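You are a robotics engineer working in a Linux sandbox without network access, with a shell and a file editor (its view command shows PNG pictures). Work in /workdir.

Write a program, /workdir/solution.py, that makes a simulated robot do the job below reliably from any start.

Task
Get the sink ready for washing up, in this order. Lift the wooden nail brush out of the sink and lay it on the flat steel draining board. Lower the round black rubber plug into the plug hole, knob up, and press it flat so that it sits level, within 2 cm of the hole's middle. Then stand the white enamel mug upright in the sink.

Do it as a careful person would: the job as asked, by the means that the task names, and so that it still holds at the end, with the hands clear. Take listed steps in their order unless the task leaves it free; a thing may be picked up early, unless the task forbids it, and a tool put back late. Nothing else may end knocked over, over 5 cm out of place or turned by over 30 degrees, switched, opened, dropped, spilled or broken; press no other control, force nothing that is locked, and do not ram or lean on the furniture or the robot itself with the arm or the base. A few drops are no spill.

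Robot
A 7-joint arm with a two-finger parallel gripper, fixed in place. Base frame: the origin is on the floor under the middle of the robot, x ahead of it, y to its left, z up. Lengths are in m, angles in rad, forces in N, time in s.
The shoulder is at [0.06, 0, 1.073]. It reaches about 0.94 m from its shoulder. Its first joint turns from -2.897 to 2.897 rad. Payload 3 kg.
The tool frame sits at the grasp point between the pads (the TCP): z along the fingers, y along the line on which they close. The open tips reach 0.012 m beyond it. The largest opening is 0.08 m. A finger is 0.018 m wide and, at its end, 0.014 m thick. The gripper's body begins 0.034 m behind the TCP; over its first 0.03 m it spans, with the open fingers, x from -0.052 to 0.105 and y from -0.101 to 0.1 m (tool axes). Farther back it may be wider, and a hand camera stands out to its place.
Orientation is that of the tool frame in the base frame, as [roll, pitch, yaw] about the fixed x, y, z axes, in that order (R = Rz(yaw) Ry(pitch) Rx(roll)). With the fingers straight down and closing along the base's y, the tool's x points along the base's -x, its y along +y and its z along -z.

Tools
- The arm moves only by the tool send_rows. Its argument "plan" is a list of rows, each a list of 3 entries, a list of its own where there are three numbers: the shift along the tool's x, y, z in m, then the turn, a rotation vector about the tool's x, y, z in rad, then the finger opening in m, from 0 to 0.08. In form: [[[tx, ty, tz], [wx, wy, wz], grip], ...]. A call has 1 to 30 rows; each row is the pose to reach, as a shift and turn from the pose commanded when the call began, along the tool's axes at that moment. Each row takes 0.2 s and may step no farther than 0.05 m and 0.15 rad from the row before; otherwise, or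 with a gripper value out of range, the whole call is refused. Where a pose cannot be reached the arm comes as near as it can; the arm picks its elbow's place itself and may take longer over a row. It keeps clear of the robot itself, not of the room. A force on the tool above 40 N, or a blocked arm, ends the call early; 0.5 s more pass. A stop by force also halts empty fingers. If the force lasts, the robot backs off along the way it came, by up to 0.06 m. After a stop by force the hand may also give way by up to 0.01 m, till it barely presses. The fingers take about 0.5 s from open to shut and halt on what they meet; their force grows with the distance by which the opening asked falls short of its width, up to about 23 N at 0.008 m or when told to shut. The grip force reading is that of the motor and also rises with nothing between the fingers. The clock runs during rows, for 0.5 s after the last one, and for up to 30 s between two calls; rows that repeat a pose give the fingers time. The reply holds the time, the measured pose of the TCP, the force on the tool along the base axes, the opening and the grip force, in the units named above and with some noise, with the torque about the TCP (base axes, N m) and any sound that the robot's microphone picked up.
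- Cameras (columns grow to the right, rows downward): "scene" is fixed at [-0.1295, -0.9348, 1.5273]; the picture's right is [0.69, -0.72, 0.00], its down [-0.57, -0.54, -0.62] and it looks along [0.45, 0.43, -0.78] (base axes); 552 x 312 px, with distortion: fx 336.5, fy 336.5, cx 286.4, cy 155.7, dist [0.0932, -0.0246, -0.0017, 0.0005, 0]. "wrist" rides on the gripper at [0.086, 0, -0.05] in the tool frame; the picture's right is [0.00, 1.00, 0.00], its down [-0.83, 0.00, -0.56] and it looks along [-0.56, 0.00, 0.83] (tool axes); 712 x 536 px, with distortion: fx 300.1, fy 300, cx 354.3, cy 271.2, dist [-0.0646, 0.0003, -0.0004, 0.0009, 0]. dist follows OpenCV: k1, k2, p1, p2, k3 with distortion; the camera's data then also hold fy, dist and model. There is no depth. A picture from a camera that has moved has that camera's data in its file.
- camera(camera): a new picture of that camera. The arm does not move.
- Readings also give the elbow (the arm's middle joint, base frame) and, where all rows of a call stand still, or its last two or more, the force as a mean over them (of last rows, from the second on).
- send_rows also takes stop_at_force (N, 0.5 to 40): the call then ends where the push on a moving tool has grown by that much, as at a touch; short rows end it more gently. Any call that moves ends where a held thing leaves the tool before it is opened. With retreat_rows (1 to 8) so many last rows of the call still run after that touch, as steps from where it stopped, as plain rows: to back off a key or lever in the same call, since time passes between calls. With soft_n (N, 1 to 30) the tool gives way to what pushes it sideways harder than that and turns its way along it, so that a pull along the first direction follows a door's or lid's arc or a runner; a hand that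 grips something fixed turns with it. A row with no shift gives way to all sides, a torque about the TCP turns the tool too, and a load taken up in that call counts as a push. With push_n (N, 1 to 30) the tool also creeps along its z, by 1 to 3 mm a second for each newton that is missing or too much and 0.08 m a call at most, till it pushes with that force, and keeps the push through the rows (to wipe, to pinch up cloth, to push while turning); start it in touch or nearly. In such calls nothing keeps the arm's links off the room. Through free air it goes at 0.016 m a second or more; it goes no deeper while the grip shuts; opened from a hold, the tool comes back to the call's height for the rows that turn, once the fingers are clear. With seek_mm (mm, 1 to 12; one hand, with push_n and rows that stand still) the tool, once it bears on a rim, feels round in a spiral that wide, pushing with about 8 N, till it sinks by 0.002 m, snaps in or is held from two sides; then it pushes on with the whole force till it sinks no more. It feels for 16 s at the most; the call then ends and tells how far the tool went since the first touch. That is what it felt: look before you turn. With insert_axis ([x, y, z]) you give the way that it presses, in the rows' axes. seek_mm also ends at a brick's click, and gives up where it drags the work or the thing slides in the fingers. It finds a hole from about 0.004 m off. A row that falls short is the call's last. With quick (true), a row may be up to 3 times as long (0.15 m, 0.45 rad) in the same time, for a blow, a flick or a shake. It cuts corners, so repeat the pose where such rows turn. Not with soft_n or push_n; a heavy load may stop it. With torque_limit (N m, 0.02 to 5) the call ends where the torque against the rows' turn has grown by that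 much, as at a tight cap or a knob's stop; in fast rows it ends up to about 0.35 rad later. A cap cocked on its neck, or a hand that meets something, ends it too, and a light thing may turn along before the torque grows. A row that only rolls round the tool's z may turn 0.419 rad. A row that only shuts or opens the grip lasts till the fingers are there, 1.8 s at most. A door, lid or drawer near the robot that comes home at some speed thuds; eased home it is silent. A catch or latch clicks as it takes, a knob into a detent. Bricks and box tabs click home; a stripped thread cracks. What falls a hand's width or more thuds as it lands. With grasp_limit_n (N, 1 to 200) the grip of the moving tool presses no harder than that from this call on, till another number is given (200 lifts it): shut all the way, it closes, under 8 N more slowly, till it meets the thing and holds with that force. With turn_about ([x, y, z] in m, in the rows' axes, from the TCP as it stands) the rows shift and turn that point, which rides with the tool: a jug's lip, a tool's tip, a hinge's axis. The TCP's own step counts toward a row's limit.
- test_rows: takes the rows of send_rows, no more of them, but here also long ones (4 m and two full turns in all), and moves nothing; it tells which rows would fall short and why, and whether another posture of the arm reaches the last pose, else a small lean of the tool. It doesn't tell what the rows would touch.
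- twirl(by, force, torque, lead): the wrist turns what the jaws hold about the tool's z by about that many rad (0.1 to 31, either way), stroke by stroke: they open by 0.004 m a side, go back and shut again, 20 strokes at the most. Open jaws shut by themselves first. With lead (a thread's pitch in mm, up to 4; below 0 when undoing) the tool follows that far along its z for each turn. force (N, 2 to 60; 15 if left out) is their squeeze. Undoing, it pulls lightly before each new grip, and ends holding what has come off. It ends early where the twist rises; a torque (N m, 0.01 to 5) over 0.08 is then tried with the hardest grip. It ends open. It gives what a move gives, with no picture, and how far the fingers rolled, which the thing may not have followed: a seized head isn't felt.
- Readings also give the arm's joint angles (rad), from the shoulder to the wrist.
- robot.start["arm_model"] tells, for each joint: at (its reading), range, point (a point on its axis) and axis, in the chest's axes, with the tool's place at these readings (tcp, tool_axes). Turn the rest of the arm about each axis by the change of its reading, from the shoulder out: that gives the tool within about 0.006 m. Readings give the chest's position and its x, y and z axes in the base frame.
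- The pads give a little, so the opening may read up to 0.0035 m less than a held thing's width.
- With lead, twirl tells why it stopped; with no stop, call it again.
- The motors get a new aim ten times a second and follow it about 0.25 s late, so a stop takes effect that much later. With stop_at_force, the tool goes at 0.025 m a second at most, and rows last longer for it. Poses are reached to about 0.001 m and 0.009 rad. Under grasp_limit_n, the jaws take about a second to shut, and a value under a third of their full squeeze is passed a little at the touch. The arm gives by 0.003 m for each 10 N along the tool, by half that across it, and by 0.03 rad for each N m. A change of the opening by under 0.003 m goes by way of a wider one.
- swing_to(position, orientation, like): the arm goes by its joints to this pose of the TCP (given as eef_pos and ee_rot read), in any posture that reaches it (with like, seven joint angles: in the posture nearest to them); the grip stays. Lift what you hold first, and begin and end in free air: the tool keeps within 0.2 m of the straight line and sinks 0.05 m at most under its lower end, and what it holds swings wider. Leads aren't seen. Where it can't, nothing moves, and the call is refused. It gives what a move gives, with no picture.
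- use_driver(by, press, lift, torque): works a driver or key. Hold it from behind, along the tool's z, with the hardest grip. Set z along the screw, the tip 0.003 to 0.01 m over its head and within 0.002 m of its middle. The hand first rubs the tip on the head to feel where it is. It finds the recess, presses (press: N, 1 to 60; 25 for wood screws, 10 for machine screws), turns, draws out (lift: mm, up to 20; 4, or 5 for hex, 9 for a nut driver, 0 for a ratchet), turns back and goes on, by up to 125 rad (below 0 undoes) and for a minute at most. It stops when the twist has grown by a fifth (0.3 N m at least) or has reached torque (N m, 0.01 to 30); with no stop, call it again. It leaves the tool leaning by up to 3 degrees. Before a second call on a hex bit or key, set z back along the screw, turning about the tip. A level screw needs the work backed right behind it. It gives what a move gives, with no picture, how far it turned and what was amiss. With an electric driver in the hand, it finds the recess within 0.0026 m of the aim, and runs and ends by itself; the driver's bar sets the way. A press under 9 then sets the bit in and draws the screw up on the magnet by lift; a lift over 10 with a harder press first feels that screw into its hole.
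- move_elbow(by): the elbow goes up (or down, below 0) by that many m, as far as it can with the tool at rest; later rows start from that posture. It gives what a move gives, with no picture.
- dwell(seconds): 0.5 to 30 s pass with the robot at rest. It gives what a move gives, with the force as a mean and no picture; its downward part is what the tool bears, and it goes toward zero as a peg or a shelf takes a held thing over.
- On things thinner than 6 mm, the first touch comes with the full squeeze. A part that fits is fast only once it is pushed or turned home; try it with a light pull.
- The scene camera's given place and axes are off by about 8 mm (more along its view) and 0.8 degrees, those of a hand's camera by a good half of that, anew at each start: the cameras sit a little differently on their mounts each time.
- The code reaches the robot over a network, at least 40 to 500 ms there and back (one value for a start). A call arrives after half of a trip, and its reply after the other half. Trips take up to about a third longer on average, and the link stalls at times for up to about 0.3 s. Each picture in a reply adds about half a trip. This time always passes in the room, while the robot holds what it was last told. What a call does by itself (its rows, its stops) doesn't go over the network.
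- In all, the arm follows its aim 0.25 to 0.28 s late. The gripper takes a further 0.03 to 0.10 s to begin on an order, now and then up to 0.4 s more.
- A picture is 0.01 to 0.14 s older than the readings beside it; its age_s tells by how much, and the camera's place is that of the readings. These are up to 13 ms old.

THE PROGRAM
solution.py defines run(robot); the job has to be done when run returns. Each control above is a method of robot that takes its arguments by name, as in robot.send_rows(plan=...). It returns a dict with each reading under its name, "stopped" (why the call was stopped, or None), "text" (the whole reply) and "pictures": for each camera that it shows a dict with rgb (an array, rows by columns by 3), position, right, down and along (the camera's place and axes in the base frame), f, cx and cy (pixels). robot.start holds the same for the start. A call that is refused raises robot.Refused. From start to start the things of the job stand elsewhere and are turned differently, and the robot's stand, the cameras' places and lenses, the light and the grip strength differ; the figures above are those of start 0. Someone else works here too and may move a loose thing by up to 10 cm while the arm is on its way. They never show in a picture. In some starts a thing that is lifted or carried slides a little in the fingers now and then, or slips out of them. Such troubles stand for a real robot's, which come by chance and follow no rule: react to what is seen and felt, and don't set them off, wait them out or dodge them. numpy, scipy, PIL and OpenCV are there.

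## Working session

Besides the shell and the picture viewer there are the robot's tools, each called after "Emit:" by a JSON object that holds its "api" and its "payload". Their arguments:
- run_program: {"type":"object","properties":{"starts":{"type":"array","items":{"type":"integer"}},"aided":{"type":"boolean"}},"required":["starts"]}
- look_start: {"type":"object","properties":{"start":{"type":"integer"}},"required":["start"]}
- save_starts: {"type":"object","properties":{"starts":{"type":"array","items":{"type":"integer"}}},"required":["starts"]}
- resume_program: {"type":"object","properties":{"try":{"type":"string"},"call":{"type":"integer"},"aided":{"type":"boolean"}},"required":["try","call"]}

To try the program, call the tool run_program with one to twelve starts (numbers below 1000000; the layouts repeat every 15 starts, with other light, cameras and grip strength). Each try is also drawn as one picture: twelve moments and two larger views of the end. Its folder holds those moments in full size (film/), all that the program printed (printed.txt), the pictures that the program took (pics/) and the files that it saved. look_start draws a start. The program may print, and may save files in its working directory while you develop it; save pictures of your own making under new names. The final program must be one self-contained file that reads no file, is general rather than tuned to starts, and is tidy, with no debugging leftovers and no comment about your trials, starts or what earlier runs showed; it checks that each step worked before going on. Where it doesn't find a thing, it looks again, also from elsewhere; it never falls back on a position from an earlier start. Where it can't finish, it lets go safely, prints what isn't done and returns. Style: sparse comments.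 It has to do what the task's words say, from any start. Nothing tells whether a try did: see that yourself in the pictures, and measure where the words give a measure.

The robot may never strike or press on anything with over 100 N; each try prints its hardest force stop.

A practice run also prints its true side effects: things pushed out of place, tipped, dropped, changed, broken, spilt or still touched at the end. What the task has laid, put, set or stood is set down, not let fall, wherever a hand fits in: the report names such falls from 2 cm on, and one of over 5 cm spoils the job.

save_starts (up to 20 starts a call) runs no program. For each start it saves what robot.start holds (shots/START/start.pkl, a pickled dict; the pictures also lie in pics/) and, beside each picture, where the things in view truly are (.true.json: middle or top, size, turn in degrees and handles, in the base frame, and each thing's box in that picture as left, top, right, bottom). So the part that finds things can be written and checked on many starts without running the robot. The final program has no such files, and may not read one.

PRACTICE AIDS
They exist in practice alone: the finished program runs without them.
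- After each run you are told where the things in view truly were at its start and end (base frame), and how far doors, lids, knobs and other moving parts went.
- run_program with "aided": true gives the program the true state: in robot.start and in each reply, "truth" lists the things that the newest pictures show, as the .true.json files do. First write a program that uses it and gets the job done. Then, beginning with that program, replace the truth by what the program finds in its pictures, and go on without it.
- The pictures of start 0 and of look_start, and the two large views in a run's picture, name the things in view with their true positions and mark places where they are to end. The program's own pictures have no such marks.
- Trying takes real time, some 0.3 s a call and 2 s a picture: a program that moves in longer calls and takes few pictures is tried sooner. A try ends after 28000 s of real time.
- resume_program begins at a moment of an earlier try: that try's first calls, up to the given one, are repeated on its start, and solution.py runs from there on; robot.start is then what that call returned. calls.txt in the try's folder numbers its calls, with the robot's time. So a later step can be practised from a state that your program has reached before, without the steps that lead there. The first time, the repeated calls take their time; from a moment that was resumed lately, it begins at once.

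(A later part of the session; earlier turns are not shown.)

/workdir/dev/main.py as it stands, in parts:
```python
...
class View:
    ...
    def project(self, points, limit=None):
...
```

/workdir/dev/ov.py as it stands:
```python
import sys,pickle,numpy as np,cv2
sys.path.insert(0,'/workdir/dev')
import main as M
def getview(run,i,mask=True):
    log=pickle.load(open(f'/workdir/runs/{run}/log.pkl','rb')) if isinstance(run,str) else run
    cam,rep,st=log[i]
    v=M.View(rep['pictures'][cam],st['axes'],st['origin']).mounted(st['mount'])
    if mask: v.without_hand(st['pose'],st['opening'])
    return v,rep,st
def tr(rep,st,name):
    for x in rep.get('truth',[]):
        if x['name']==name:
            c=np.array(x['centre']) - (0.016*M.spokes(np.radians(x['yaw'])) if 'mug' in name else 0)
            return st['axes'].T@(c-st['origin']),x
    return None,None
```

Emit:
{"api": "run_program", "payload": {"starts": [22,21,27,28,29,30,31,32,33,34,35,36], "aided": true}}

```text
start 22: the program ran to its end; ended at 183 s after 97 calls; force stops 0; side effects: none; picture: runs/009_start22/film.png
truly, at the start (base frame, m): nail brush middle [0.682, 0.196, 0.657], turned -90.0 degrees; draining board top [0.625, -0.305, 0.794], turned -90.0 degrees; sink plug middle [0.545, -0.245, 0.808], turned -90.0 degrees; plug hole top [0.67, 0.196, 0.632], turned -90.0 degrees; enamel mug middle [0.676, -0.286, 0.834], turned 1.0 degrees; sink top [0.682, 0.196, 0.64], turned -90.0 degrees
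truly, at the end (base frame, m): nail brush middle [0.528, -0.388, 0.811], turned -179.0 degrees; draining board top [0.625, -0.305, 0.794], turned -90.0 degrees; sink plug middle [0.67, 0.197, 0.646], turned -90.0 degrees; plug hole top [0.67, 0.196, 0.632], turned -90.0 degrees; enamel mug middle [0.704, 0.048, 0.68], turned -20.0 degrees; sink top [0.682, 0.196, 0.64], turned -90.0 degrees; sink drawer middle [0.57, -0.321, 0.68], slid to 0.0 (shut 0.0, open 0.33); hand gel pump middle [0.914, -0.329, 1.019], slid to -0.0 (shut 0.0, open 0.012); dish soap cap middle [0.921, -0.263, 0.964], turned -102.0 degrees; foam soap pump middle [0.925, -0.406, 0.947], slid to -0.0 (shut 0.0, open 0.014); hand gel bottle middle [0.919, -0.33, 0.896], turned -90.0 degrees; dish soap bottle middle [0.921, -0.263, 0.876], turned -102.0 degrees
truly, parts that move: tap spout turns from 0 (shut) to 40 (open) degrees: 0 at the start, 0 to 0 on the way, 0 at the end; tap lever turns from 0 (shut) to 80 (open) degrees: -0 at the start, -0 to -0 on the way, -0 at the end; sink drawer slides from 0 (shut) to 330 (open) mm: 0 at the start, 0 to 0 on the way, 0 at the end; hand gel pump slides from 0 (shut) to 12 (open) mm: -0 at the start, -0 to -0 on the way, -0 at the end; foam soap pump slides from 0 (shut) to 14 (open) mm: -0 at the start, -0 to -0 on the way, -0 at the end; centre sink door turns from 0 (shut) to 100 (open) degrees: 0 at the start, 0 to 0 on the way, 0 at the end; stickered sink door turns from 0 (shut) to 88 (open) degrees: 0 at the start, 0 to 0 on the way, 0 at the end
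The sink is ready.

start 21: the program ran to its end; ended at 230 s after 115 calls; force stops 0; side effects: none; picture: runs/009_start21/film.png
truly, at the start (base frame, m): nail brush middle [0.379, 0.586, 0.657], turned -45.0 degrees; draining board top [0.693, 0.191, 0.794], turned -45.0 degrees; sink plug middle [0.594, 0.177, 0.808], turned -45.0 degrees; plug hole top [0.37, 0.577, 0.632], turned -45.0 degrees; enamel mug middle [0.693, 0.229, 0.834], turned 39.0 degrees; sink top [0.379, 0.586, 0.64], turned -45.0 degrees; tap spout middle [0.532, 0.603, 0.961], turned to 0.0 degrees (shut 0.0, open 40.0)
truly, at the end (base frame, m): nail brush middle [0.709, 0.074, 0.811], turned -135.0 degrees; draining board top [0.693, 0.191, 0.794], turned -45.0 degrees; sink plug middle [0.37, 0.578, 0.646], turned -30.0 degrees; plug hole top [0.37, 0.577, 0.632], turned -45.0 degrees; enamel mug middle [0.472, 0.466, 0.68], turned 7.0 degrees; sink top [0.379, 0.586, 0.64], turned -45.0 degrees; sink drawer middle [0.665, 0.141, 0.68], slid to 0.0 (shut 0.0, open 0.33); hand gel pump middle [0.914, 0.379, 1.019], slid to -0.0 (shut 0.0, open 0.012); dish soap cap middle [0.872, 0.43, 0.964], turned -57.0 degrees; foam soap pump middle [0.977, 0.332, 0.947], slid to -0.0 (shut 0.0, open 0.014); hand gel bottle middle [0.918, 0.382, 0.896], turned -45.0 degrees; dish soap bottle middle [0.872, 0.43, 0.876], turned -57.0 degrees
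truly, parts that move: tap spout turns from 0 (shut) to 40 (open) degrees: 0 at the start, 0 to 0 on the way, 0 at the end; tap lever turns from 0 (shut) to 80 (open) degrees: -0 at the start, -0 to -0 on the way, -0 at the end; sink drawer slides from 0 (shut) to 330 (open) mm: 0 at the start, 0 to 0 on the way, 0 at the end; hand gel pump slides from 0 (shut) to 12 (open) mm: -0 at the start, -0 to -0 on the way, -0 at the end; foam soap pump slides from 0 (shut) to 14 (open) mm: -0 at the start, -0 to -0 on the way, -0 at the end; centre sink door turns from 0 (shut) to 100 (open) degrees: 0 at the start, 0 to 0 on the way, 0 at the end; stickered sink door turns from 0 (shut) to 88 (open) degrees: 0 at the start, 0 to 0 on the way, 0 at the end
The sink is ready.

start 27: the program ran to its end; ended at 164 s after 81 calls; force stops 0; side effects: none; picture: runs/009_start27/film.png
truly, at the start (base frame, m): nail brush middle [0.55, -0.414, 0.657], turned -135.0 degrees; draining board top [0.156, -0.728, 0.794], turned -135.0 degrees; sink plug middle [0.142, -0.629, 0.808], turned -135.0 degrees; plug hole top [0.542, -0.406, 0.632], turned -135.0 degrees; enamel mug middle [0.173, -0.764, 0.834], turned 87.0 degrees; sink top [0.55, -0.414, 0.64], turned -135.0 degrees
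truly, at the end (base frame, m): nail brush middle [0.012, -0.734, 0.811], turned 134.0 degrees; draining board top [0.156, -0.728, 0.794], turned -135.0 degrees; sink plug middle [0.542, -0.406, 0.646], turned -135.0 degrees; plug hole top [0.542, -0.406, 0.632], turned -135.0 degrees; enamel mug middle [0.404, -0.469, 0.68], turned 131.0 degrees; sink top [0.55, -0.414, 0.64], turned -135.0 degrees; hand gel pump middle [0.343, -0.949, 1.019], slid to -0.0 (shut 0.0, open 0.012); dish soap cap middle [0.395, -0.908, 0.964], turned -147.0 degrees; foam soap pump middle [0.296, -1.012, 0.947], slid to -0.0 (shut 0.0, open 0.014); hand gel bottle middle [0.346, -0.953, 0.896], turned -135.0 degrees; dish soap bottle middle [0.395, -0.908, 0.876], turned -147.0 degrees
truly, parts that move: tap spout turns from 0 (shut) to 40 (open) degrees: 0 at the start, 0 to 0 on the way, 0 at the end; tap lever turns from 0 (shut) to 80 (open) degrees: -0 at the start, -0 to -0 on the way, -0 at the end; hand gel pump slides from 0 (shut) to 12 (open) mm: -0 at the start, -0 to -0 on the way, -0 at the end; foam soap pump slides from 0 (shut) to 14 (open) mm: -0 at the start, -0 to -0 on the way, -0 at the end
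The sink is ready.

start 28: the program ran to its end; ended at 160 s after 85 calls; force stops 0; side effects: none; picture: runs/009_start28/film.png
truly, at the start (base frame, m): nail brush middle [0.379, 0.585, 0.657], turned -45.0 degrees; draining board top [0.693, 0.191, 0.794], turned -45.0 degrees; sink plug middle [0.594, 0.177, 0.808], turned -45.0 degrees; plug hole top [0.371, 0.577, 0.632], turned -45.0 degrees; enamel mug middle [0.83, 0.209, 0.834], turned 86.0 degrees; sink top [0.379, 0.585, 0.64], turned -45.0 degrees
truly, at the end (base frame, m): nail brush middle [0.657, 0.317, 0.811], turned -135.0 degrees; draining board top [0.693, 0.191, 0.794], turned -45.0 degrees; sink plug middle [0.37, 0.577, 0.646], turned -40.0 degrees; plug hole top [0.371, 0.577, 0.632], turned -45.0 degrees; enamel mug middle [0.477, 0.462, 0.68], turned 36.0 degrees; sink top [0.379, 0.585, 0.64], turned -45.0 degrees; sink drawer middle [0.666, 0.14, 0.68], slid to 0.0 (shut 0.0, open 0.33); hand gel pump middle [0.914, 0.378, 1.019], slid to -0.0 (shut 0.0, open 0.012); dish soap cap middle [0.873, 0.43, 0.964], turned -57.0 degrees; foam soap pump middle [0.977, 0.331, 0.947], slid to -0.0 (shut 0.0, open 0.014); hand gel bottle middle [0.918, 0.381, 0.896], turned -45.0 degrees; dish soap bottle middle [0.873, 0.43, 0.876], turned -57.0 degrees
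truly, parts that move: tap spout turns from 0 (shut) to 40 (open) degrees: 0 at the start, 0 to 0 on the way, 0 at the end; tap lever turns from 0 (shut) to 80 (open) degrees: -0 at the start, -0 to -0 on the way, -0 at the end; sink drawer slides from 0 (shut) to 330 (open) mm: 0 at the start, 0 to 0 on the way, 0 at the end; hand gel pump slides from 0 (shut) to 12 (open) mm: -0 at the start, -0 to -0 on the way, -0 at the end; foam soap pump slides from 0 (shut) to 14 (open) mm: -0 at the start, -0 to -0 on the way, -0 at the end; centre sink door turns from 0 (shut) to 100 (open) degrees: 0 at the start, 0 to 0 on the way, 0 at the end; stickered sink door turns from 0 (shut) to 88 (open) degrees: 0 at the start, 0 to 0 on the way, 0 at the end
The sink is ready.

start 29: the program ran to its end; ended at 155 s after 81 calls; force stops 0; side effects: none; picture: runs/009_start29/film.png
truly, at the start (base frame, m): nail brush middle [0.682, 0.096, 0.657], turned -90.0 degrees; draining board top [0.625, -0.405, 0.794], turned -90.0 degrees; sink plug middle [0.511, -0.311, 0.808], turned 90.0 degrees; plug hole top [0.67, 0.096, 0.632], turned -90.0 degrees; enamel mug middle [0.628, -0.272, 0.834], turned 56.0 degrees; sink top [0.682, 0.096, 0.64], turned -90.0 degrees; tap spout middle [0.802, 0.0, 0.961], turned to 0.0 degrees (shut 0.0, open 40.0)
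truly, at the end (base frame, m): nail brush middle [0.652, -0.451, 0.811], turned -180.0 degrees; draining board top [0.625, -0.405, 0.794], turned -90.0 degrees; sink plug middle [0.67, 0.095, 0.646], turned 90.0 degrees; plug hole top [0.67, 0.096, 0.632], turned -90.0 degrees; enamel mug middle [0.663, -0.074, 0.68], turned 39.0 degrees; sink top [0.682, 0.096, 0.64], turned -90.0 degrees; sink drawer middle [0.57, -0.421, 0.68], slid to 0.0 (shut 0.0, open 0.33); hand gel pump middle [0.914, -0.429, 1.019], slid to -0.0 (shut 0.0, open 0.012); dish soap cap middle [0.921, -0.363, 0.964], turned -102.0 degrees; foam soap pump middle [0.925, -0.507, 0.947], slid to -0.0 (shut 0.0, open 0.014); hand gel bottle middle [0.919, -0.43, 0.896], turned -90.0 degrees; dish soap bottle middle [0.921, -0.363, 0.876], turned -102.0 degrees
truly, parts that move: tap spout turns from 0 (shut) to 40 (open) degrees: 0 at the start, 0 to 0 on the way, 0 at the end; tap lever turns from 0 (shut) to 80 (open) degrees: -0 at the start, -0 to -0 on the way, -0 at the end; sink drawer slides from 0 (shut) to 330 (open) mm: 0 at the start, 0 to 0 on the way, 0 at the end; hand gel pump slides from 0 (shut) to 12 (open) mm: -0 at the start, -0 to -0 on the way, -0 at the end; foam soap pump slides from 0 (shut) to 14 (open) mm: -0 at the start, -0 to -0 on the way, -0 at the end
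The sink is ready.

start 30: the program ran to its end; ended at 216 s after 89 calls; force stops 0; side effects: none; picture: runs/009_start30/film.png
truly, at the start (base frame, m): nail brush middle [0.586, -0.379, 0.657], turned -135.0 degrees; draining board top [0.191, -0.693, 0.794], turned -135.0 degrees; sink plug middle [0.177, -0.594, 0.808], turned -135.0 degrees; plug hole top [0.577, -0.37, 0.632], turned -135.0 degrees; enamel mug middle [0.091, -0.709, 0.834], turned -62.0 degrees; sink top [0.586, -0.379, 0.64], turned -135.0 degrees; sink drawer middle [0.141, -0.665, 0.68], slid to 0.0 (shut 0.0, open 0.33)
truly, at the end (base frame, m): nail brush middle [0.316, -0.657, 0.811], turned 134.0 degrees; draining board top [0.191, -0.693, 0.794], turned -135.0 degrees; sink plug middle [0.577, -0.37, 0.646], turned -41.0 degrees; plug hole top [0.577, -0.37, 0.632], turned -135.0 degrees; enamel mug middle [0.459, -0.448, 0.68], turned -33.0 degrees; sink top [0.586, -0.379, 0.64], turned -135.0 degrees; hand gel pump middle [0.379, -0.914, 1.019], slid to -0.0 (shut 0.0, open 0.012); dish soap cap middle [0.43, -0.873, 0.964], turned -147.0 degrees; foam soap pump middle [0.332, -0.977, 0.947], slid to -0.0 (shut 0.0, open 0.014); hand gel bottle middle [0.382, -0.918, 0.896], turned -135.0 degrees; dish soap bottle middle [0.43, -0.872, 0.876], turned -147.0 degrees
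truly, parts that move: sink drawer slides from 0 (shut) to 330 (open) mm: 0 at the start, 0 to 0 on the way, 0 at the end; tap spout turns from 0 (shut) to 40 (open) degrees: 0 at the start, 0 to 0 on the way, 0 at the end; tap lever turns from 0 (shut) to 80 (open) degrees: -0 at the start, -0 to -0 on the way, -0 at the end; hand gel pump slides from 0 (shut) to 12 (open) mm: -0 at the start, -0 to -0 on the way, -0 at the end; foam soap pump slides from 0 (shut) to 14 (open) mm: -0 at the start, -0 to -0 on the way, -0 at the end; centre sink door turns from 0 (shut) to 100 (open) degrees: 0 at the start, 0 to 0 on the way, 0 at the end
The sink is ready.

start 31: the program ran to its end; ended at 366 s after 194 calls; force stops 0; side effects: nail brush was let fall 2 cm into its place; picture: runs/009_start31/film.png
truly, at the start (base frame, m): nail brush middle [0.55, -0.344, 0.657], turned -135.0 degrees; draining board top [0.156, -0.658, 0.794], turned -135.0 degrees; sink plug middle [0.142, -0.559, 0.808], turned -135.0 degrees; plug hole top [0.542, -0.335, 0.632], turned -135.0 degrees; enamel mug middle [0.258, -0.671, 0.834], turned 62.0 degrees; sink top [0.55, -0.344, 0.64], turned -135.0 degrees; tap spout middle [0.567, -0.497, 0.961], turned to 0.0 degrees (shut 0.0, open 40.0); tap lever middle [0.543, -0.628, 0.928], turned to -0.0 degrees (shut 0.0, open 80.0)
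truly, at the end (base frame, m): nail brush middle [0.502, -0.303, 0.657], turned -124.0 degrees; draining board top [0.156, -0.658, 0.794], turned -135.0 degrees; sink plug middle [0.142, -0.559, 0.808], turned -135.0 degrees; plug hole top [0.542, -0.335, 0.632], turned -135.0 degrees; enamel mug middle [0.258, -0.671, 0.834], turned 62.0 degrees; sink top [0.55, -0.344, 0.64], turned -135.0 degrees; hand gel pump middle [0.343, -0.879, 1.019], slid to -0.0 (shut 0.0, open 0.012); dish soap cap middle [0.395, -0.837, 0.964], turned -147.0 degrees; foam soap pump middle [0.296, -0.941, 0.947], slid to -0.0 (shut 0.0, open 0.014); hand gel bottle middle [0.346, -0.883, 0.896], turned -135.0 degrees; dish soap bottle middle [0.395, -0.837, 0.876], turned -147.0 degrees
truly, parts that move: tap spout turns from 0 (shut) to 40 (open) degrees: 0 at the start, 0 to 0 on the way, 0 at the end; tap lever turns from 0 (shut) to 80 (open) degrees: -0 at the start, -0 to -0 on the way, -0 at the end; hand gel pump slides from 0 (shut) to 12 (open) mm: -0 at the start, -0 to -0 on the way, -0 at the end; foam soap pump slides from 0 (shut) to 14 (open) mm: -0 at the start, -0 to -0 on the way, -0 at the end
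Trying again: the brush slipped out of the fingers.
Trying again: the brush does not stay in one place.
Trying again: the brush does not stay in one place.
Trying again: the brush does not stay in one place.
Trying again: the brush does not stay in one place.
Trying again: the brush does not stay in one place.
Giving up: it went wrong too often.
Not done: the brush is not laid on the draining board; the plug is not pressed into the plug hole; the mug is not standing in the sink.

start 32: the program ran to its end; ended at 168 s after 84 calls; force stops 0; side effects: none; picture: runs/009_start32/film.png
truly, at the start (base frame, m): nail brush middle [0.379, 0.515, 0.657], turned -45.0 degrees; draining board top [0.693, 0.12, 0.794], turned -45.0 degrees; sink plug middle [0.665, 0.106, 0.808], turned 136.0 degrees; plug hole top [0.37, 0.506, 0.632], turned -45.0 degrees; enamel mug middle [0.821, 0.083, 0.834], turned 63.0 degrees; sink top [0.379, 0.515, 0.64], turned -45.0 degrees; tap spout middle [0.532, 0.532, 0.961], turned to 0.0 degrees (shut 0.0, open 40.0); tap lever middle [0.663, 0.508, 0.928], turned to -0.0 degrees (shut 0.0, open 80.0)
truly, at the end (base frame, m): nail brush middle [0.667, 0.255, 0.811], turned -135.0 degrees; draining board top [0.693, 0.12, 0.794], turned -45.0 degrees; sink plug middle [0.37, 0.506, 0.646], turned 150.0 degrees; plug hole top [0.37, 0.506, 0.632], turned -45.0 degrees; enamel mug middle [0.448, 0.391, 0.68], turned 62.0 degrees; sink top [0.379, 0.515, 0.64], turned -45.0 degrees; hand gel pump middle [0.914, 0.308, 1.019], slid to -0.0 (shut 0.0, open 0.012); dish soap cap middle [0.872, 0.36, 0.964], turned -57.0 degrees; foam soap pump middle [0.977, 0.261, 0.947], slid to -0.0 (shut 0.0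, open 0.014); hand gel bottle middle [0.918, 0.311, 0.896], turned -45.0 degrees; dish soap bottle middle [0.872, 0.36, 0.876], turned -57.0 degrees
truly, parts that move: tap spout turns from 0 (shut) to 40 (open) degrees: 0 at the start, 0 to 0 on the way, 0 at the end; tap lever turns from 0 (shut) to 80 (open) degrees: -0 at the start, -0 to -0 on the way, -0 at the end; hand gel pump slides from 0 (shut) to 12 (open) mm: -0 at the start, -0 to -0 on the way, -0 at the end; foam soap pump slides from 0 (shut) to 14 (open) mm: -0 at the start, -0 to -0 on the way, -0 at the end
The sink is ready.

start 33: the program ran to its end; ended at 154 s after 78 calls; force stops 0; side effects: none; picture: runs/009_start33/film.png
truly, at the start (base frame, m): nail brush middle [0.414, 0.55, 0.657], turned -45.0 degrees; draining board top [0.728, 0.156, 0.794], turned -45.0 degrees; sink plug middle [0.595, 0.151, 0.808], turned 135.0 degrees; plug hole top [0.406, 0.542, 0.632], turned -45.0 degrees; enamel mug middle [0.7, 0.218, 0.834], turned -108.0 degrees; sink top [0.414, 0.55, 0.64], turned -45.0 degrees
truly, at the end (base frame, m): nail brush middle [0.708, 0.041, 0.811], turned -135.0 degrees; draining board top [0.728, 0.156, 0.794], turned -45.0 degrees; sink plug middle [0.406, 0.542, 0.646], turned 135.0 degrees; plug hole top [0.406, 0.542, 0.632], turned -45.0 degrees; enamel mug middle [0.502, 0.403, 0.68], turned -109.0 degrees; sink top [0.414, 0.55, 0.64], turned -45.0 degrees; hand gel pump middle [0.949, 0.343, 1.019], slid to -0.0 (shut 0.0, open 0.012); dish soap cap middle [0.908, 0.395, 0.964], turned -57.0 degrees; foam soap pump middle [1.012, 0.296, 0.947], slid to -0.0 (shut 0.0, open 0.014); hand gel bottle middle [0.954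, 0.346, 0.896], turned -45.0 degrees; dish soap bottle middle [0.908, 0.395, 0.876], turned -57.0 degrees
truly, parts that move: tap spout turns from 0 (shut) to 40 (open) degrees: 0 at the start, 0 to 0 on the way, 0 at the end; tap lever turns from 0 (shut) to 80 (open) degrees: -0 at the start, -0 to -0 on the way, -0 at the end; hand gel pump slides from 0 (shut) to 12 (open) mm: -0 at the start, -0 to -0 on the way, -0 at the end; foam soap pump slides from 0 (shut) to 14 (open) mm: -0 at the start, -0 to -0 on the way, -0 at the end; centre sink door turns from 0 (shut) to 100 (open) degrees: 0 at the start, 0 to 0 on the way, 0 at the end; stickered sink door turns from 0 (shut) to 88 (open) degrees: 0 at the start, 0 to 0 on the way, 0 at the end
The sink is ready.

start 34: the program ran to its end; ended at 160 s after 82 calls; force stops 0; side effects: none; picture: runs/009_start34/film.png
truly, at the start (base frame, m): nail brush middle [0.238, 0.656, 0.657], turned -45.0 degrees; draining board top [0.552, 0.262, 0.794], turned -45.0 degrees; sink plug middle [0.453, 0.247, 0.808], turned -45.0 degrees; plug hole top [0.229, 0.648, 0.632], turned -45.0 degrees; enamel mug middle [0.729, 0.297, 0.834], turned -136.0 degrees; sink top [0.238, 0.656, 0.64], turned -45.0 degrees; dish soap cap middle [0.731, 0.501, 0.964], turned -57.0 degrees; hand gel pump middle [0.773, 0.449, 1.019], slid to -0.0 (shut 0.0, open 0.012); tap lever middle [0.522, 0.649, 0.928], turned to -0.0 degrees (shut 0.0, open 80.0); dish soap bottle middle [0.731, 0.501, 0.876], turned -57.0 degrees; yellow sponge middle [0.634, 0.561, 0.817]; hand gel bottle middle [0.777, 0.452, 0.896], turned -45.0 degrees; tap spout middle [0.391, 0.673, 0.961], turned to 0.0 degrees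 (shut 0.0, open 40.0); sponge tray middle [0.614, 0.589, 0.825], turned -43.0 degrees; foam soap pump middle [0.835, 0.402, 0.947], slid to -0.0 (shut 0.0, open 0.014); foam soap bottle middle [0.837, 0.402, 0.854], turned -45.0 degrees
truly, at the end (base frame, m): nail brush middle [0.531, 0.346, 0.811], turned -45.0 degrees; draining board top [0.552, 0.262, 0.794], turned -45.0 degrees; sink plug middle [0.229, 0.647, 0.646], turned -45.0 degrees; plug hole top [0.229, 0.648, 0.632], turned -45.0 degrees; enamel mug middle [0.286, 0.492, 0.68], turned -94.0 degrees; sink top [0.238, 0.656, 0.64], turned -45.0 degrees; hand gel pump middle [0.773, 0.449, 1.019], slid to -0.0 (shut 0.0, open 0.012); dish soap cap middle [0.731, 0.501, 0.964], turned -57.0 degrees; foam soap pump middle [0.835, 0.402, 0.947], slid to -0.0 (shut 0.0, open 0.014); hand gel bottle middle [0.777, 0.452, 0.896], turned -45.0 degrees; dish soap bottle middle [0.731, 0.501, 0.876], turned -57.0 degrees
truly, parts that move: hand gel pump slides from 0 (shut) to 12 (open) mm: -0 at the start, -0 to -0 on the way, -0 at the end; tap lever turns from 0 (shut) to 80 (open) degrees: -0 at the start, -0 to -0 on the way, -0 at the end; tap spout turns from 0 (shut) to 40 (open) degrees: 0 at the start, 0 to 0 on the way, 0 at the end; foam soap pump slides from 0 (shut) to 14 (open) mm: -0 at the start, -0 to -0 on the way, -0 at the end
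The sink is ready.

start 35: the program ran to its end; ended at 160 s after 84 calls; force stops 0; side effects: none; picture: runs/009_start35/film.png
truly, at the start (base frame, m): nail brush middle [0.732, 0.096, 0.657], turned -90.0 degrees; draining board top [0.675, -0.405, 0.794], turned -90.0 degrees; sink plug middle [0.595, -0.345, 0.808], turned -90.0 degrees; plug hole top [0.72, 0.096, 0.632], turned -90.0 degrees; enamel mug middle [0.709, -0.452, 0.834], turned -86.0 degrees; sink top [0.732, 0.096, 0.64], turned -90.0 degrees
truly, at the end (base frame, m): nail brush middle [0.533, -0.489, 0.811], turned -90.0 degrees; draining board top [0.675, -0.405, 0.794], turned -90.0 degrees; sink plug middle [0.72, 0.096, 0.646], turned -90.0 degrees; plug hole top [0.72, 0.096, 0.632], turned -90.0 degrees; enamel mug middle [0.647, -0.058, 0.68], turned -48.0 degrees; sink top [0.732, 0.096, 0.64], turned -90.0 degrees; sink drawer middle [0.62, -0.421, 0.68], slid to 0.0 (shut 0.0, open 0.33); hand gel pump middle [0.964, -0.429, 1.019], slid to -0.0 (shut 0.0, open 0.012); dish soap cap middle [0.971, -0.363, 0.964], turned -102.0 degrees; foam soap pump middle [0.975, -0.507, 0.947], slid to -0.0 (shut 0.0, open 0.014); hand gel bottle middle [0.969, -0.43, 0.896], turned -90.0 degrees; dish soap bottle middle [0.971, -0.363, 0.876], turned -102.0 degrees
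truly, parts that move: tap spout turns from 0 (shut) to 40 (open) degrees: 0 at the start, 0 to 0 on the way, 0 at the end; tap lever turns from 0 (shut) to 80 (open) degrees: -0 at the start, -0 to -0 on the way, -0 at the end; sink drawer slides from 0 (shut) to 330 (open) mm: 0 at the start, 0 to 0 on the way, 0 at the end; hand gel pump slides from 0 (shut) to 12 (open) mm: -0 at the start, -0 to -0 on the way, -0 at the end; foam soap pump slides from 0 (shut) to 14 (open) mm: -0 at the start, -0 to -0 on the way, -0 at the end; centre sink door turns from 0 (shut) to 100 (open) degrees: 0 at the start, 0 to 0 on the way, 0 at the end; stickered sink door turns from 0 (shut) to 88 (open) degrees: 0 at the start, 0 to 0 on the way, 0 at the end
The sink is ready.

start 36: the program ran to its end; ended at 258 s after 148 calls; force stops 0; side effects: none; picture: runs/009_start36/film.png
truly, at the start (base frame, m): nail brush middle [0.379, 0.585, 0.657], turned -45.0 degrees; draining board top [0.693, 0.191, 0.794], turned -45.0 degrees; sink plug middle [0.594, 0.177, 0.808], turned -45.0 degrees; plug hole top [0.371, 0.577, 0.632], turned -45.0 degrees; enamel mug middle [0.693, 0.229, 0.834], turned 39.0 degrees; sink top [0.379, 0.585, 0.64], turned -45.0 degrees; tap spout middle [0.532, 0.603, 0.961], turned to 0.0 degrees (shut 0.0, open 40.0); tap lever middle [0.664, 0.578, 0.928], turned to -0.0 degrees (shut 0.0, open 80.0)
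truly, at the end (base frame, m): nail brush middle [0.716, 0.063, 0.811], turned -135.0 degrees; draining board top [0.693, 0.191, 0.794], turned -45.0 degrees; sink plug middle [0.371, 0.577, 0.646], turned -30.0 degrees; plug hole top [0.371, 0.577, 0.632], turned -45.0 degrees; enamel mug middle [0.484, 0.456, 0.68], turned 23.0 degrees; sink top [0.379, 0.585, 0.64], turned -45.0 degrees; sink drawer middle [0.666, 0.14, 0.68], slid to 0.0 (shut 0.0, open 0.33); hand gel pump middle [0.914, 0.378, 1.019], slid to -0.0 (shut 0.0, open 0.012); dish soap cap middle [0.873, 0.43, 0.964], turned -57.0 degrees; foam soap pump middle [0.977, 0.331, 0.947], slid to -0.0 (shut 0.0, open 0.014); hand gel bottle middle [0.918, 0.381, 0.896], turned -45.0 degrees; dish soap bottle middle [0.873, 0.43, 0.876], turned -57.0 degrees
truly, parts that move: tap spout turns from 0 (shut) to 40 (open) degrees: 0 at the start, 0 to 0 on the way, 0 at the end; tap lever turns from 0 (shut) to 80 (open) degrees: -0 at the start, -0 to -0 on the way, -0 at the end; sink drawer slides from 0 (shut) to 330 (open) mm: 0 at the start, 0 to 0 on the way, 0 at the end; hand gel pump slides from 0 (shut) to 12 (open) mm: -0 at the start, -0 to -0 on the way, -0 at the end; foam soap pump slides from 0 (shut) to 14 (open) mm: -0 at the start, -0 to -0 on the way, -0 at the end
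Trying again: the brush slipped out of the fingers.
Trying again: the brush slipped out of the fingers.
The sink is ready.
```

```bash
cd /workdir; sed -n 22,72p runs/009_start31/trace.txt | cut -c1-150; echo ======; sed -n 22,100p runs/009_start36/trace.txt | grep -v "glide.*0.0[78]..$" | cut -c1-150
```

```text
  31.0 hole True 0.40 [ 0.3 -1.1 -5.9  0.2  4.7 -0.3] terr [-0.2 -0.2  0. ]
  31.0 find brush [-0.001, 0.0005, 0.64, 0.0] 0.82 terr [-1.8  0.3] tilt 0 cpu 0.2
  32.5 grip 0.08 0.0801 0.0
  32.5 choose [-0.001, 0.0005, 0.665, 180.0, 9.7, 0.0] cpu 0.0
  34.4 glide [-0.001, 0.0005, 0.71, 180.0, 9.7, 0.0] err [1.4, 1.9, 0.1, -0.3, 1.0, 0.6]  [0.2, -0.3, -1.0] 0.0801
  34.4 pic 6
  34.4 find brush [-0.0012, 0.0006, 0.64, 0.4] 0.88 terr [-2.1  0.4] tilt 0 cpu 0.2
  34.4 choose [-0.0012, 0.0006, 0.665, 180.4, 9.7, 0.0] cpu 0.0
  35.7 grip 0.068 0.0681 0.1
  38.9 glide [-0.0012, 0.0006, 0.665, 180.4, 9.7, 0.0] err [-1.7, -1.1, -0.3, 0.4, -6.0, -1.6]  [0.0, 0.1, 0.1] 0.0681
  40.2 grip 0.0 0.0355 37.8
  43.0 grip 0.068 0.0682 0.1
  44.1 grip 0.08 0.0802 0.1
  45.9 glide [-0.0027, -0.0014, 0.7517, 180.4, 9.4, -0.1] err [0.1, 0.0, -1.2, 0.0, 0.0, 0.0]  [-1.0, -0.5, 0.6] 0.0802
  45.9 recovered
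  46.9 grip 0.08 0.0802 0.0
  48.4 glide [-0.0026, -0.06, 0.7503, 180.4, 9.4, -0.1] err [-0.9, 1.1, -1.6, 0.0, 0.0, 0.0]  [0.1, 0.3, 0.5] 0.0802
  52.9 glide [0.0, -0.11, 0.9, 90.0, 0.0, 0.0] err [-0.6, -0.8, 1.9, 0.3, 2.0, -4.6]  [-0.2, 0.5, -0.7] 0.0802
  52.9 pic 7
  52.9 find brush [0.0103, -0.0809, 0.64, 16.2] 0.44 terr [  4.2 -18.1] tilt 180 cpu 0.1
  54.1 grip 0.08 0.0802 0.1
  54.1 choose [0.0103, -0.0809, 0.671, 16.2, 0.0, 0.0] cpu 0.0
  58.2 glide [0.0103, -0.0809, 0.74, 16.2, 0.0, 0.0] err [0.7, 0.1, -0.7, 1.2, -2.0, 5.6]  [-0.9, -1.5, -0.9] 0.0802
  59.1 glide [0.0103, -0.0809, 0.716, 16.2, 0.0, 0.0] err [-1.4, -1.2, -0.4, 1.2, 2.0, -1.6]  [-0.8, -0.8, 0.5] 0.0802
  59.1 pic 8
  59.1 find brush [0.0003, -0.0812, 0.64, 163.8] 0.29 terr [ -5.8 -18.5] tilt 180 cpu 0.1
  60.3 grip 0.08 0.0802 0.2
  64.3 glide [0.0, -0.11, 0.9, 90.0, 0.0, 0.0] err [-0.7, 0.5, 0.0, -5.7, 2.0, 1.6]  [0.7, -0.7, 0.0] 0.0802
  64.3 pic 9
  64.3 find brush [0.003, -0.0705, 0.64, 13.7] 0.48 terr [-3.  -7.8] tilt 180 cpu 0.1
  64.3 choose [0.003, -0.0705, 0.665, 13.7, 0.0, 0.0] cpu 0.0
  68.7 glide [0.003, -0.0705, 0.71, 13.7, 0.0, 0.0] err [2.2, 1.1, 0.6, 6.9, -2.0, -3.6]  [-0.3, -0.4, -0.3] 0.0802
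  68.7 pic 10
  68.7 find brush [-0.0051, -0.0759, 0.64, 170.2] 0.26 terr [-11.1 -13.1] tilt 180 cpu 0.1
  69.9 grip 0.08 0.0802 0.1
  73.9 glide [0.0, -0.11, 0.9, 90.0, 0.0, 0.0] err [-0.3, -0.8, 0.4, -3.7, -5.0, -0.4]  [0.5, 0.2, -0.3] 0.0802
  73.9 pic 11
  73.9 find brush [0.0031, -0.0704, 0.64, 13.7] 0.47 terr [-2.9 -7.6] tilt 180 cpu 0.1
  73.9 choose [0.0031, -0.0704, 0.665, 13.7, 0.0, 0.0] cpu 0.0
  78.2 glide [0.0031, -0.0704, 0.71, 13.7, 0.0, 0.0] err [0.1, -0.6, 1.0, -0.1, 2.0, 0.6]  [0.0, 0.7, 0.0] 0.0802
  78.2 pic 12
  78.2 find brush [-0.0035, -0.0755, 0.64, 168.8] 0.27 terr [ -9.5 -12.8] tilt 180 cpu 0.1
  79.4 grip 0.08 0.0802 0.0
  83.4 glide [0.0, -0.11, 0.9, 90.0, 0.0, 0.0] err [-1.6, 0.7, -1.7, -1.7, 0.0, -0.4]  [-0.2, 0.3, -0.3] 0.0802
  83.4 pic 13
  83.4 find brush [0.0075, -0.0689, 0.64, 9.4] 0.52 terr [ 1.5 -6.1] tilt 180 cpu 0.1
  83.4 choose [0.0075, -0.0689, 0.665, 9.4, 0.0, 0.0] cpu 0.0
  87.9 glide [0.0075, -0.0689, 0.71, 9.4, 0.0, 0.0] err [1.6, -0.2, 0.7, -0.1, 2.0, 0.4]  [-0.2, 0.2, -0.4] 0.0802
  87.9 pic 14
  87.9 find brush [0.001, -0.0792, 0.64, 163.1] 0.25 terr [ -5.  -16.5] tilt 180 cpu 0.1
  89.2 grip 0.08 0.0802 0.0
======
  32.5 hole True 0.40 [ 1.5  1.1  1.8 -5.8 -0.8 -2.6] terr [-0.2 -0.2  0. ]
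  32.5 find brush [-0.0017, 0.0014, 0.64, -0.7] 0.80 terr [-2.   1.8] tilt 0 cpu 0.1
  33.8 grip 0.08 0.0796 0.0
  33.8 choose [-0.0017, 0.0014, 0.665, 179.3, 9.7, 0.0] cpu 0.0
  35.5 pic 6
  35.5 find brush [-0.0041, -0.079, 0.64, -4.7] 0.48 terr [ 0.7 -1.5] tilt 0 cpu 0.1
  35.5 choose [-0.0041, -0.079, 0.665, 175.3, 0.0, 0.0] cpu 0.0
  38.4 pic 7
  38.4 find brush [-0.0035, -0.0776, 0.64, -5.4] 0.82 terr [ 1.4 -0.1] tilt 0 cpu 0.2
  38.4 choose [-0.0035, -0.0776, 0.665, 174.6, 0.0, 0.0] cpu 0.0
  39.8 grip 0.068 0.068 0.1
  43.0 glide [-0.0035, -0.0776, 0.665, 174.6, 0.0, 0.0] err [0.4, 0.2, 1.3, -5.6, -2.0, 1.6]  [-0.1, -0.6, 0.1] 0.068
  44.2 grip 0.0 0.0354 25.2
  45.5 glide [-0.0031, -0.0775, 0.7011, 174.3, 0.0, 0.1] err [0.2, -1.1, -0.3, 0.0, -2.0, 0.0]  [-0.1, -0.1, -0.2] 0.0354
  45.5 choose [0.606, -0.1324, 0.8201, 90.0, -0.1, 0.0] cpu 0.0
  45.5 route 0.025 3 cpu 1.7
  52.2 grip 0.068 0.0677 0.0
  53.4 grip 0.08 0.08 0.0
  55.2 glide [0.036, -0.0738, 0.7937, 152.1, -0.4, -0.1] err [-0.0, -0.8, -0.7, 0.0, 0.0, 0.0]  [0.0, 0.1, -0.2] 0.08
  55.2 recovered
  56.2 grip 0.08 0.08 0.0
  59.6 glide [0.0, -0.11, 0.9, 90.0, 0.0, 0.0] err [0.1, 1.0, 0.5, -5.6, -1.0, -0.6]  [-1.0, -0.7, -0.2] 0.08
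  59.6 pic 8
  59.6 find brush [0.0329, -0.0241, 0.64, 1.8] 0.62 terr [-0.5 -8.7] tilt 180 cpu 0.1
  60.9 grip 0.08 0.08 0.1
  60.9 choose [0.0329, -0.0241, 0.665, 181.8, 0.0, 0.0] cpu 0.0
  65.6 glide [0.0329, -0.06, 0.74, 181.8, 0.0, 0.0] err [-1.0, -1.4, -0.1, 3.4, 0.0, 5.6]  [0.0, -0.1, 0.6] 0.08
  66.8 glide [0.0329, -0.0241, 0.71, 181.8, 0.0, 0.0] err [0.4, -1.1, 0.9, 3.4, -2.0, -3.6]  [0.4, 0.1, 0.2] 0.08
  66.8 pic 9
  66.8 find brush [0.0489, -0.0177, 0.64, 2.5] 0.45 terr [15.5 -2.4] tilt 180 cpu 0.2
  66.8 choose [0.0489, -0.0177, 0.665, 182.5, 9.7, 0.0] cpu 0.0
  68.6 glide [0.0489, -0.0177, 0.71, 182.5, 9.7, 0.0] err [-0.2, 1.4, 0.7, -0.1, 1.0, 1.6]  [0.7, 0.2, -0.5] 0.08
  68.6 pic 10
  68.6 find brush [0.0358, -0.017, 0.64, 3.0] 0.42 terr [ 2.3 -1.6] tilt 180 cpu 0.1
  68.6 choose [0.0358, -0.017, 0.665, 183.0, 9.7, 0.0] cpu 0.0
  70.0 glide [0.0358, -0.017, 0.71, 183.0, 9.7, 0.0] err [0.3, -0.1, -0.5, -8.0, 1.0, 3.6]  [1.2, 0.3, -0.2] 0.08
  70.0 pic 11
  70.0 find brush [0.0465, -0.0162, 0.64, 2.9] 0.48 terr [13.1 -0.9] tilt 180 cpu 0.1
  70.0 choose [0.0465, -0.0162, 0.665, 182.9, 9.7, 0.0] cpu 0.0
  71.3 glide [0.0465, -0.0162, 0.71, 182.9, 9.7, 0.0] err [0.5, -0.6, 0.4, -1.3, -1.0, -6.6]  [0.8, 0.1, 0.5] 0.08
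  71.3 pic 12
  71.3 find brush [0.0423, -0.018, 0.64, 12.3] 0.41 terr [ 8.8 -2.6] tilt 180 cpu 0.1
  71.3 choose [0.0423, -0.018, 0.665, 192.3, 9.7, 0.0] cpu 0.0
  72.8 glide [0.0423, -0.018, 0.71, 192.3, 9.7, 0.0] err [-0.5, 0.9, -0.5, 5.5, 1.0, -0.4]  [-0.1, -0.4, -0.5] 0.08
  72.8 pic 13
  72.8 find brush [0.0416, -0.0144, 0.64, 2.5] 0.52 terr [8.2 1. ] tilt 180 cpu 0.1
  72.8 choose [0.0416, -0.0144, 0.665, 182.5, 9.7, 0.0] cpu 0.0
  74.6 glide [0.0416, -0.0144, 0.71, 182.5, 9.7, 0.0] err [0.2, 1.0, -0.0, 2.9, -1.0, 1.6]  [1.0, 0.1, -0.7] 0.08
  74.6 pic 14
  74.6 find brush [0.0413, -0.0135, 0.64, 3.6] 0.46 terr [7.8 1.9] tilt 180 cpu 0.1
  74.6 choose [0.0413, -0.0135, 0.665, 183.6, 9.7, 0.0] cpu 0.0
  76.1 grip 0.068 0.0675 0.0
  79.2 glide [0.0413, -0.0135, 0.665, 183.6, 9.7, 0.0] err [-0.0, -1.3, -0.7, 2.2, -1.0, 1.6]  [-0.5, -0.1, -0.5] 0.0675
  80.9 grip 0.0 0.0352 24.9
  82.3 glide [0.0413, -0.0149, 0.6993, 183.7, 9.7, 0.1] err [0.4, 0.4, 0.6, 0.0, 0.0, 0.0]  [-0.6, -0.5, -0.6] 0.0352
  82.3 choose [0.606, -0.1319, 0.8183, 90.0, 9.7, 0.0] cpu 0.0
  82.3 route 0.025 3 cpu 1.8
  88.7 grip 0.068 0.0677 0.0
  89.9 grip 0.08 0.0799 0.0
  91.7 recovered
  92.6 grip 0.08 0.0799 0.1
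  97.4 pic 15
  97.4 find brush [0.0955, -0.0957, 0.64, 152.2] 0.88 terr [-0.   0.3] tilt 0 cpu 0.1
  98.6 grip 0.08 0.0799 0.1
  98.6 choose [0.0955, -0.0957, 0.665, 152.2, 9.7, 9.7] cpu 0.0
 102.3 pic 16
 102.3 find brush [0.0968, -0.0957, 0.64, 151.2] 0.83 terr [1.2 0.3] tilt 0 cpu 0.1
 102.3 choose [0.0968, -0.0957, 0.665, 151.2, 9.7, 9.7] cpu 0.0
 103.7 grip 0.068 0.068 0.0
 106.9 glide [0.0968, -0.0957, 0.665, 151.2, 9.7, 9.7] err [-1.2, -0.6, 0.5, 4.0, -2.0, 2.6]  [-0.2, 0.7, -0.1] 0.068
 108.1 grip 0.0 0.0369 25.0
 109.5 glide [0.0956, -0.0963, 0.7006, 151.4, 9.6, 9.9] err [1.0, 0.4, -0.1, 0.0, 1.0, -0.0]  [0.4, 0.2, -0.6] 0.0369
 109.5 choose [0.606, -0.1312, 0.8196, 90.0, 9.7, 0.0] cpu 0.1
```

```bash
cd /workdir/dev; python3 - <<'E'
from t3 import *
ims=[]
for run,i in (('009_start31',7),('009_start31',8),('009_start31',14),('009_start36',8),('009_start36',9),('009_start36',14),('009_start36',15),('009_start36',7)):
    v,rep,st=getview(run,i)
    c,x=tr(rep,st,'nail brush');print(x)
    px=v.project(c);d=np.linalg.norm(c-v.eye);h=int(0.085*300/d)
    a=cv2.resize(cv2.getRectSubPix(v.rgb[...,::-1].astype(np.uint8),(2*h,2*h),tuple(map(float,px))),(350,350),interpolation=cv2.INTER_CUBIC)
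    b=cv2.resize(cv2.getRectSubPix((np.nan_to_num(v.wood,nan=0.3)*255).astype(np.uint8),(2*h,2*h),tuple(map(float,px))),(350,350))
    ims.append(np.vstack([a,np.dstack([b]*3)]))
cv2.imwrite('/tmp/m.png',np.vstack([np.hstack(ims[:4]),np.hstack(ims[4:])]))
E
cd ..; sed -n 14,24p runs/009_start31/calls.txt
```

```text
{'name': 'nail brush', 'centre': [0.502, -0.303, 0.657], 'size': [0.095, 0.036, 0.034], 'yaw': -124.0, 'tilt': 180, 'foot_top_z': [0.64, 0.674]}
{'name': 'nail brush', 'centre': [0.502, -0.303, 0.657], 'size': [0.095, 0.036, 0.034], 'yaw': -124.0, 'tilt': 180, 'foot_top_z': [0.64, 0.674]}
{'name': 'nail brush', 'centre': [0.502, -0.303, 0.657], 'size': [0.095, 0.036, 0.034], 'yaw': -124.0, 'tilt': 180, 'foot_top_z': [0.64, 0.674]}
{'name': 'nail brush', 'centre': [0.392, 0.551, 0.657], 'size': [0.095, 0.036, 0.034], 'yaw': -42.0, 'tilt': 180, 'foot_top_z': [0.64, 0.674]}
{'name': 'nail brush', 'centre': [0.392, 0.551, 0.657], 'size': [0.095, 0.036, 0.034], 'yaw': -42.0, 'tilt': 180, 'foot_top_z': [0.64, 0.674]}
{'name': 'nail brush', 'centre': [0.392, 0.551, 0.657], 'size': [0.095, 0.036, 0.034], 'yaw': -42.0, 'tilt': 180, 'foot_top_z': [0.64, 0.674]}
{'name': 'nail brush', 'centre': [0.379, 0.45, 0.657], 'size': [0.095, 0.036, 0.034], 'yaw': -73.0, 'tilt': 0, 'foot_top_z': [0.64, 0.674]}
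{'name': 'nail brush', 'centre': [0.321, 0.534, 0.657], 'size': [0.095, 0.036, 0.034], 'yaw': -50.0, 'tilt': 0, 'foot_top_z': [0.64, 0.674]}
14 34.4 s camera
15 35.7 s send_rows
16 38.9 s send_rows
17 40.2 s send_rows
18 41.6 s send_rows
19 43.0 s send_rows
20 44.1 s send_rows
21 45.9 s send_rows
22 46.9 s send_rows
23 48.4 s send_rows
24 52.9 s send_rows
```

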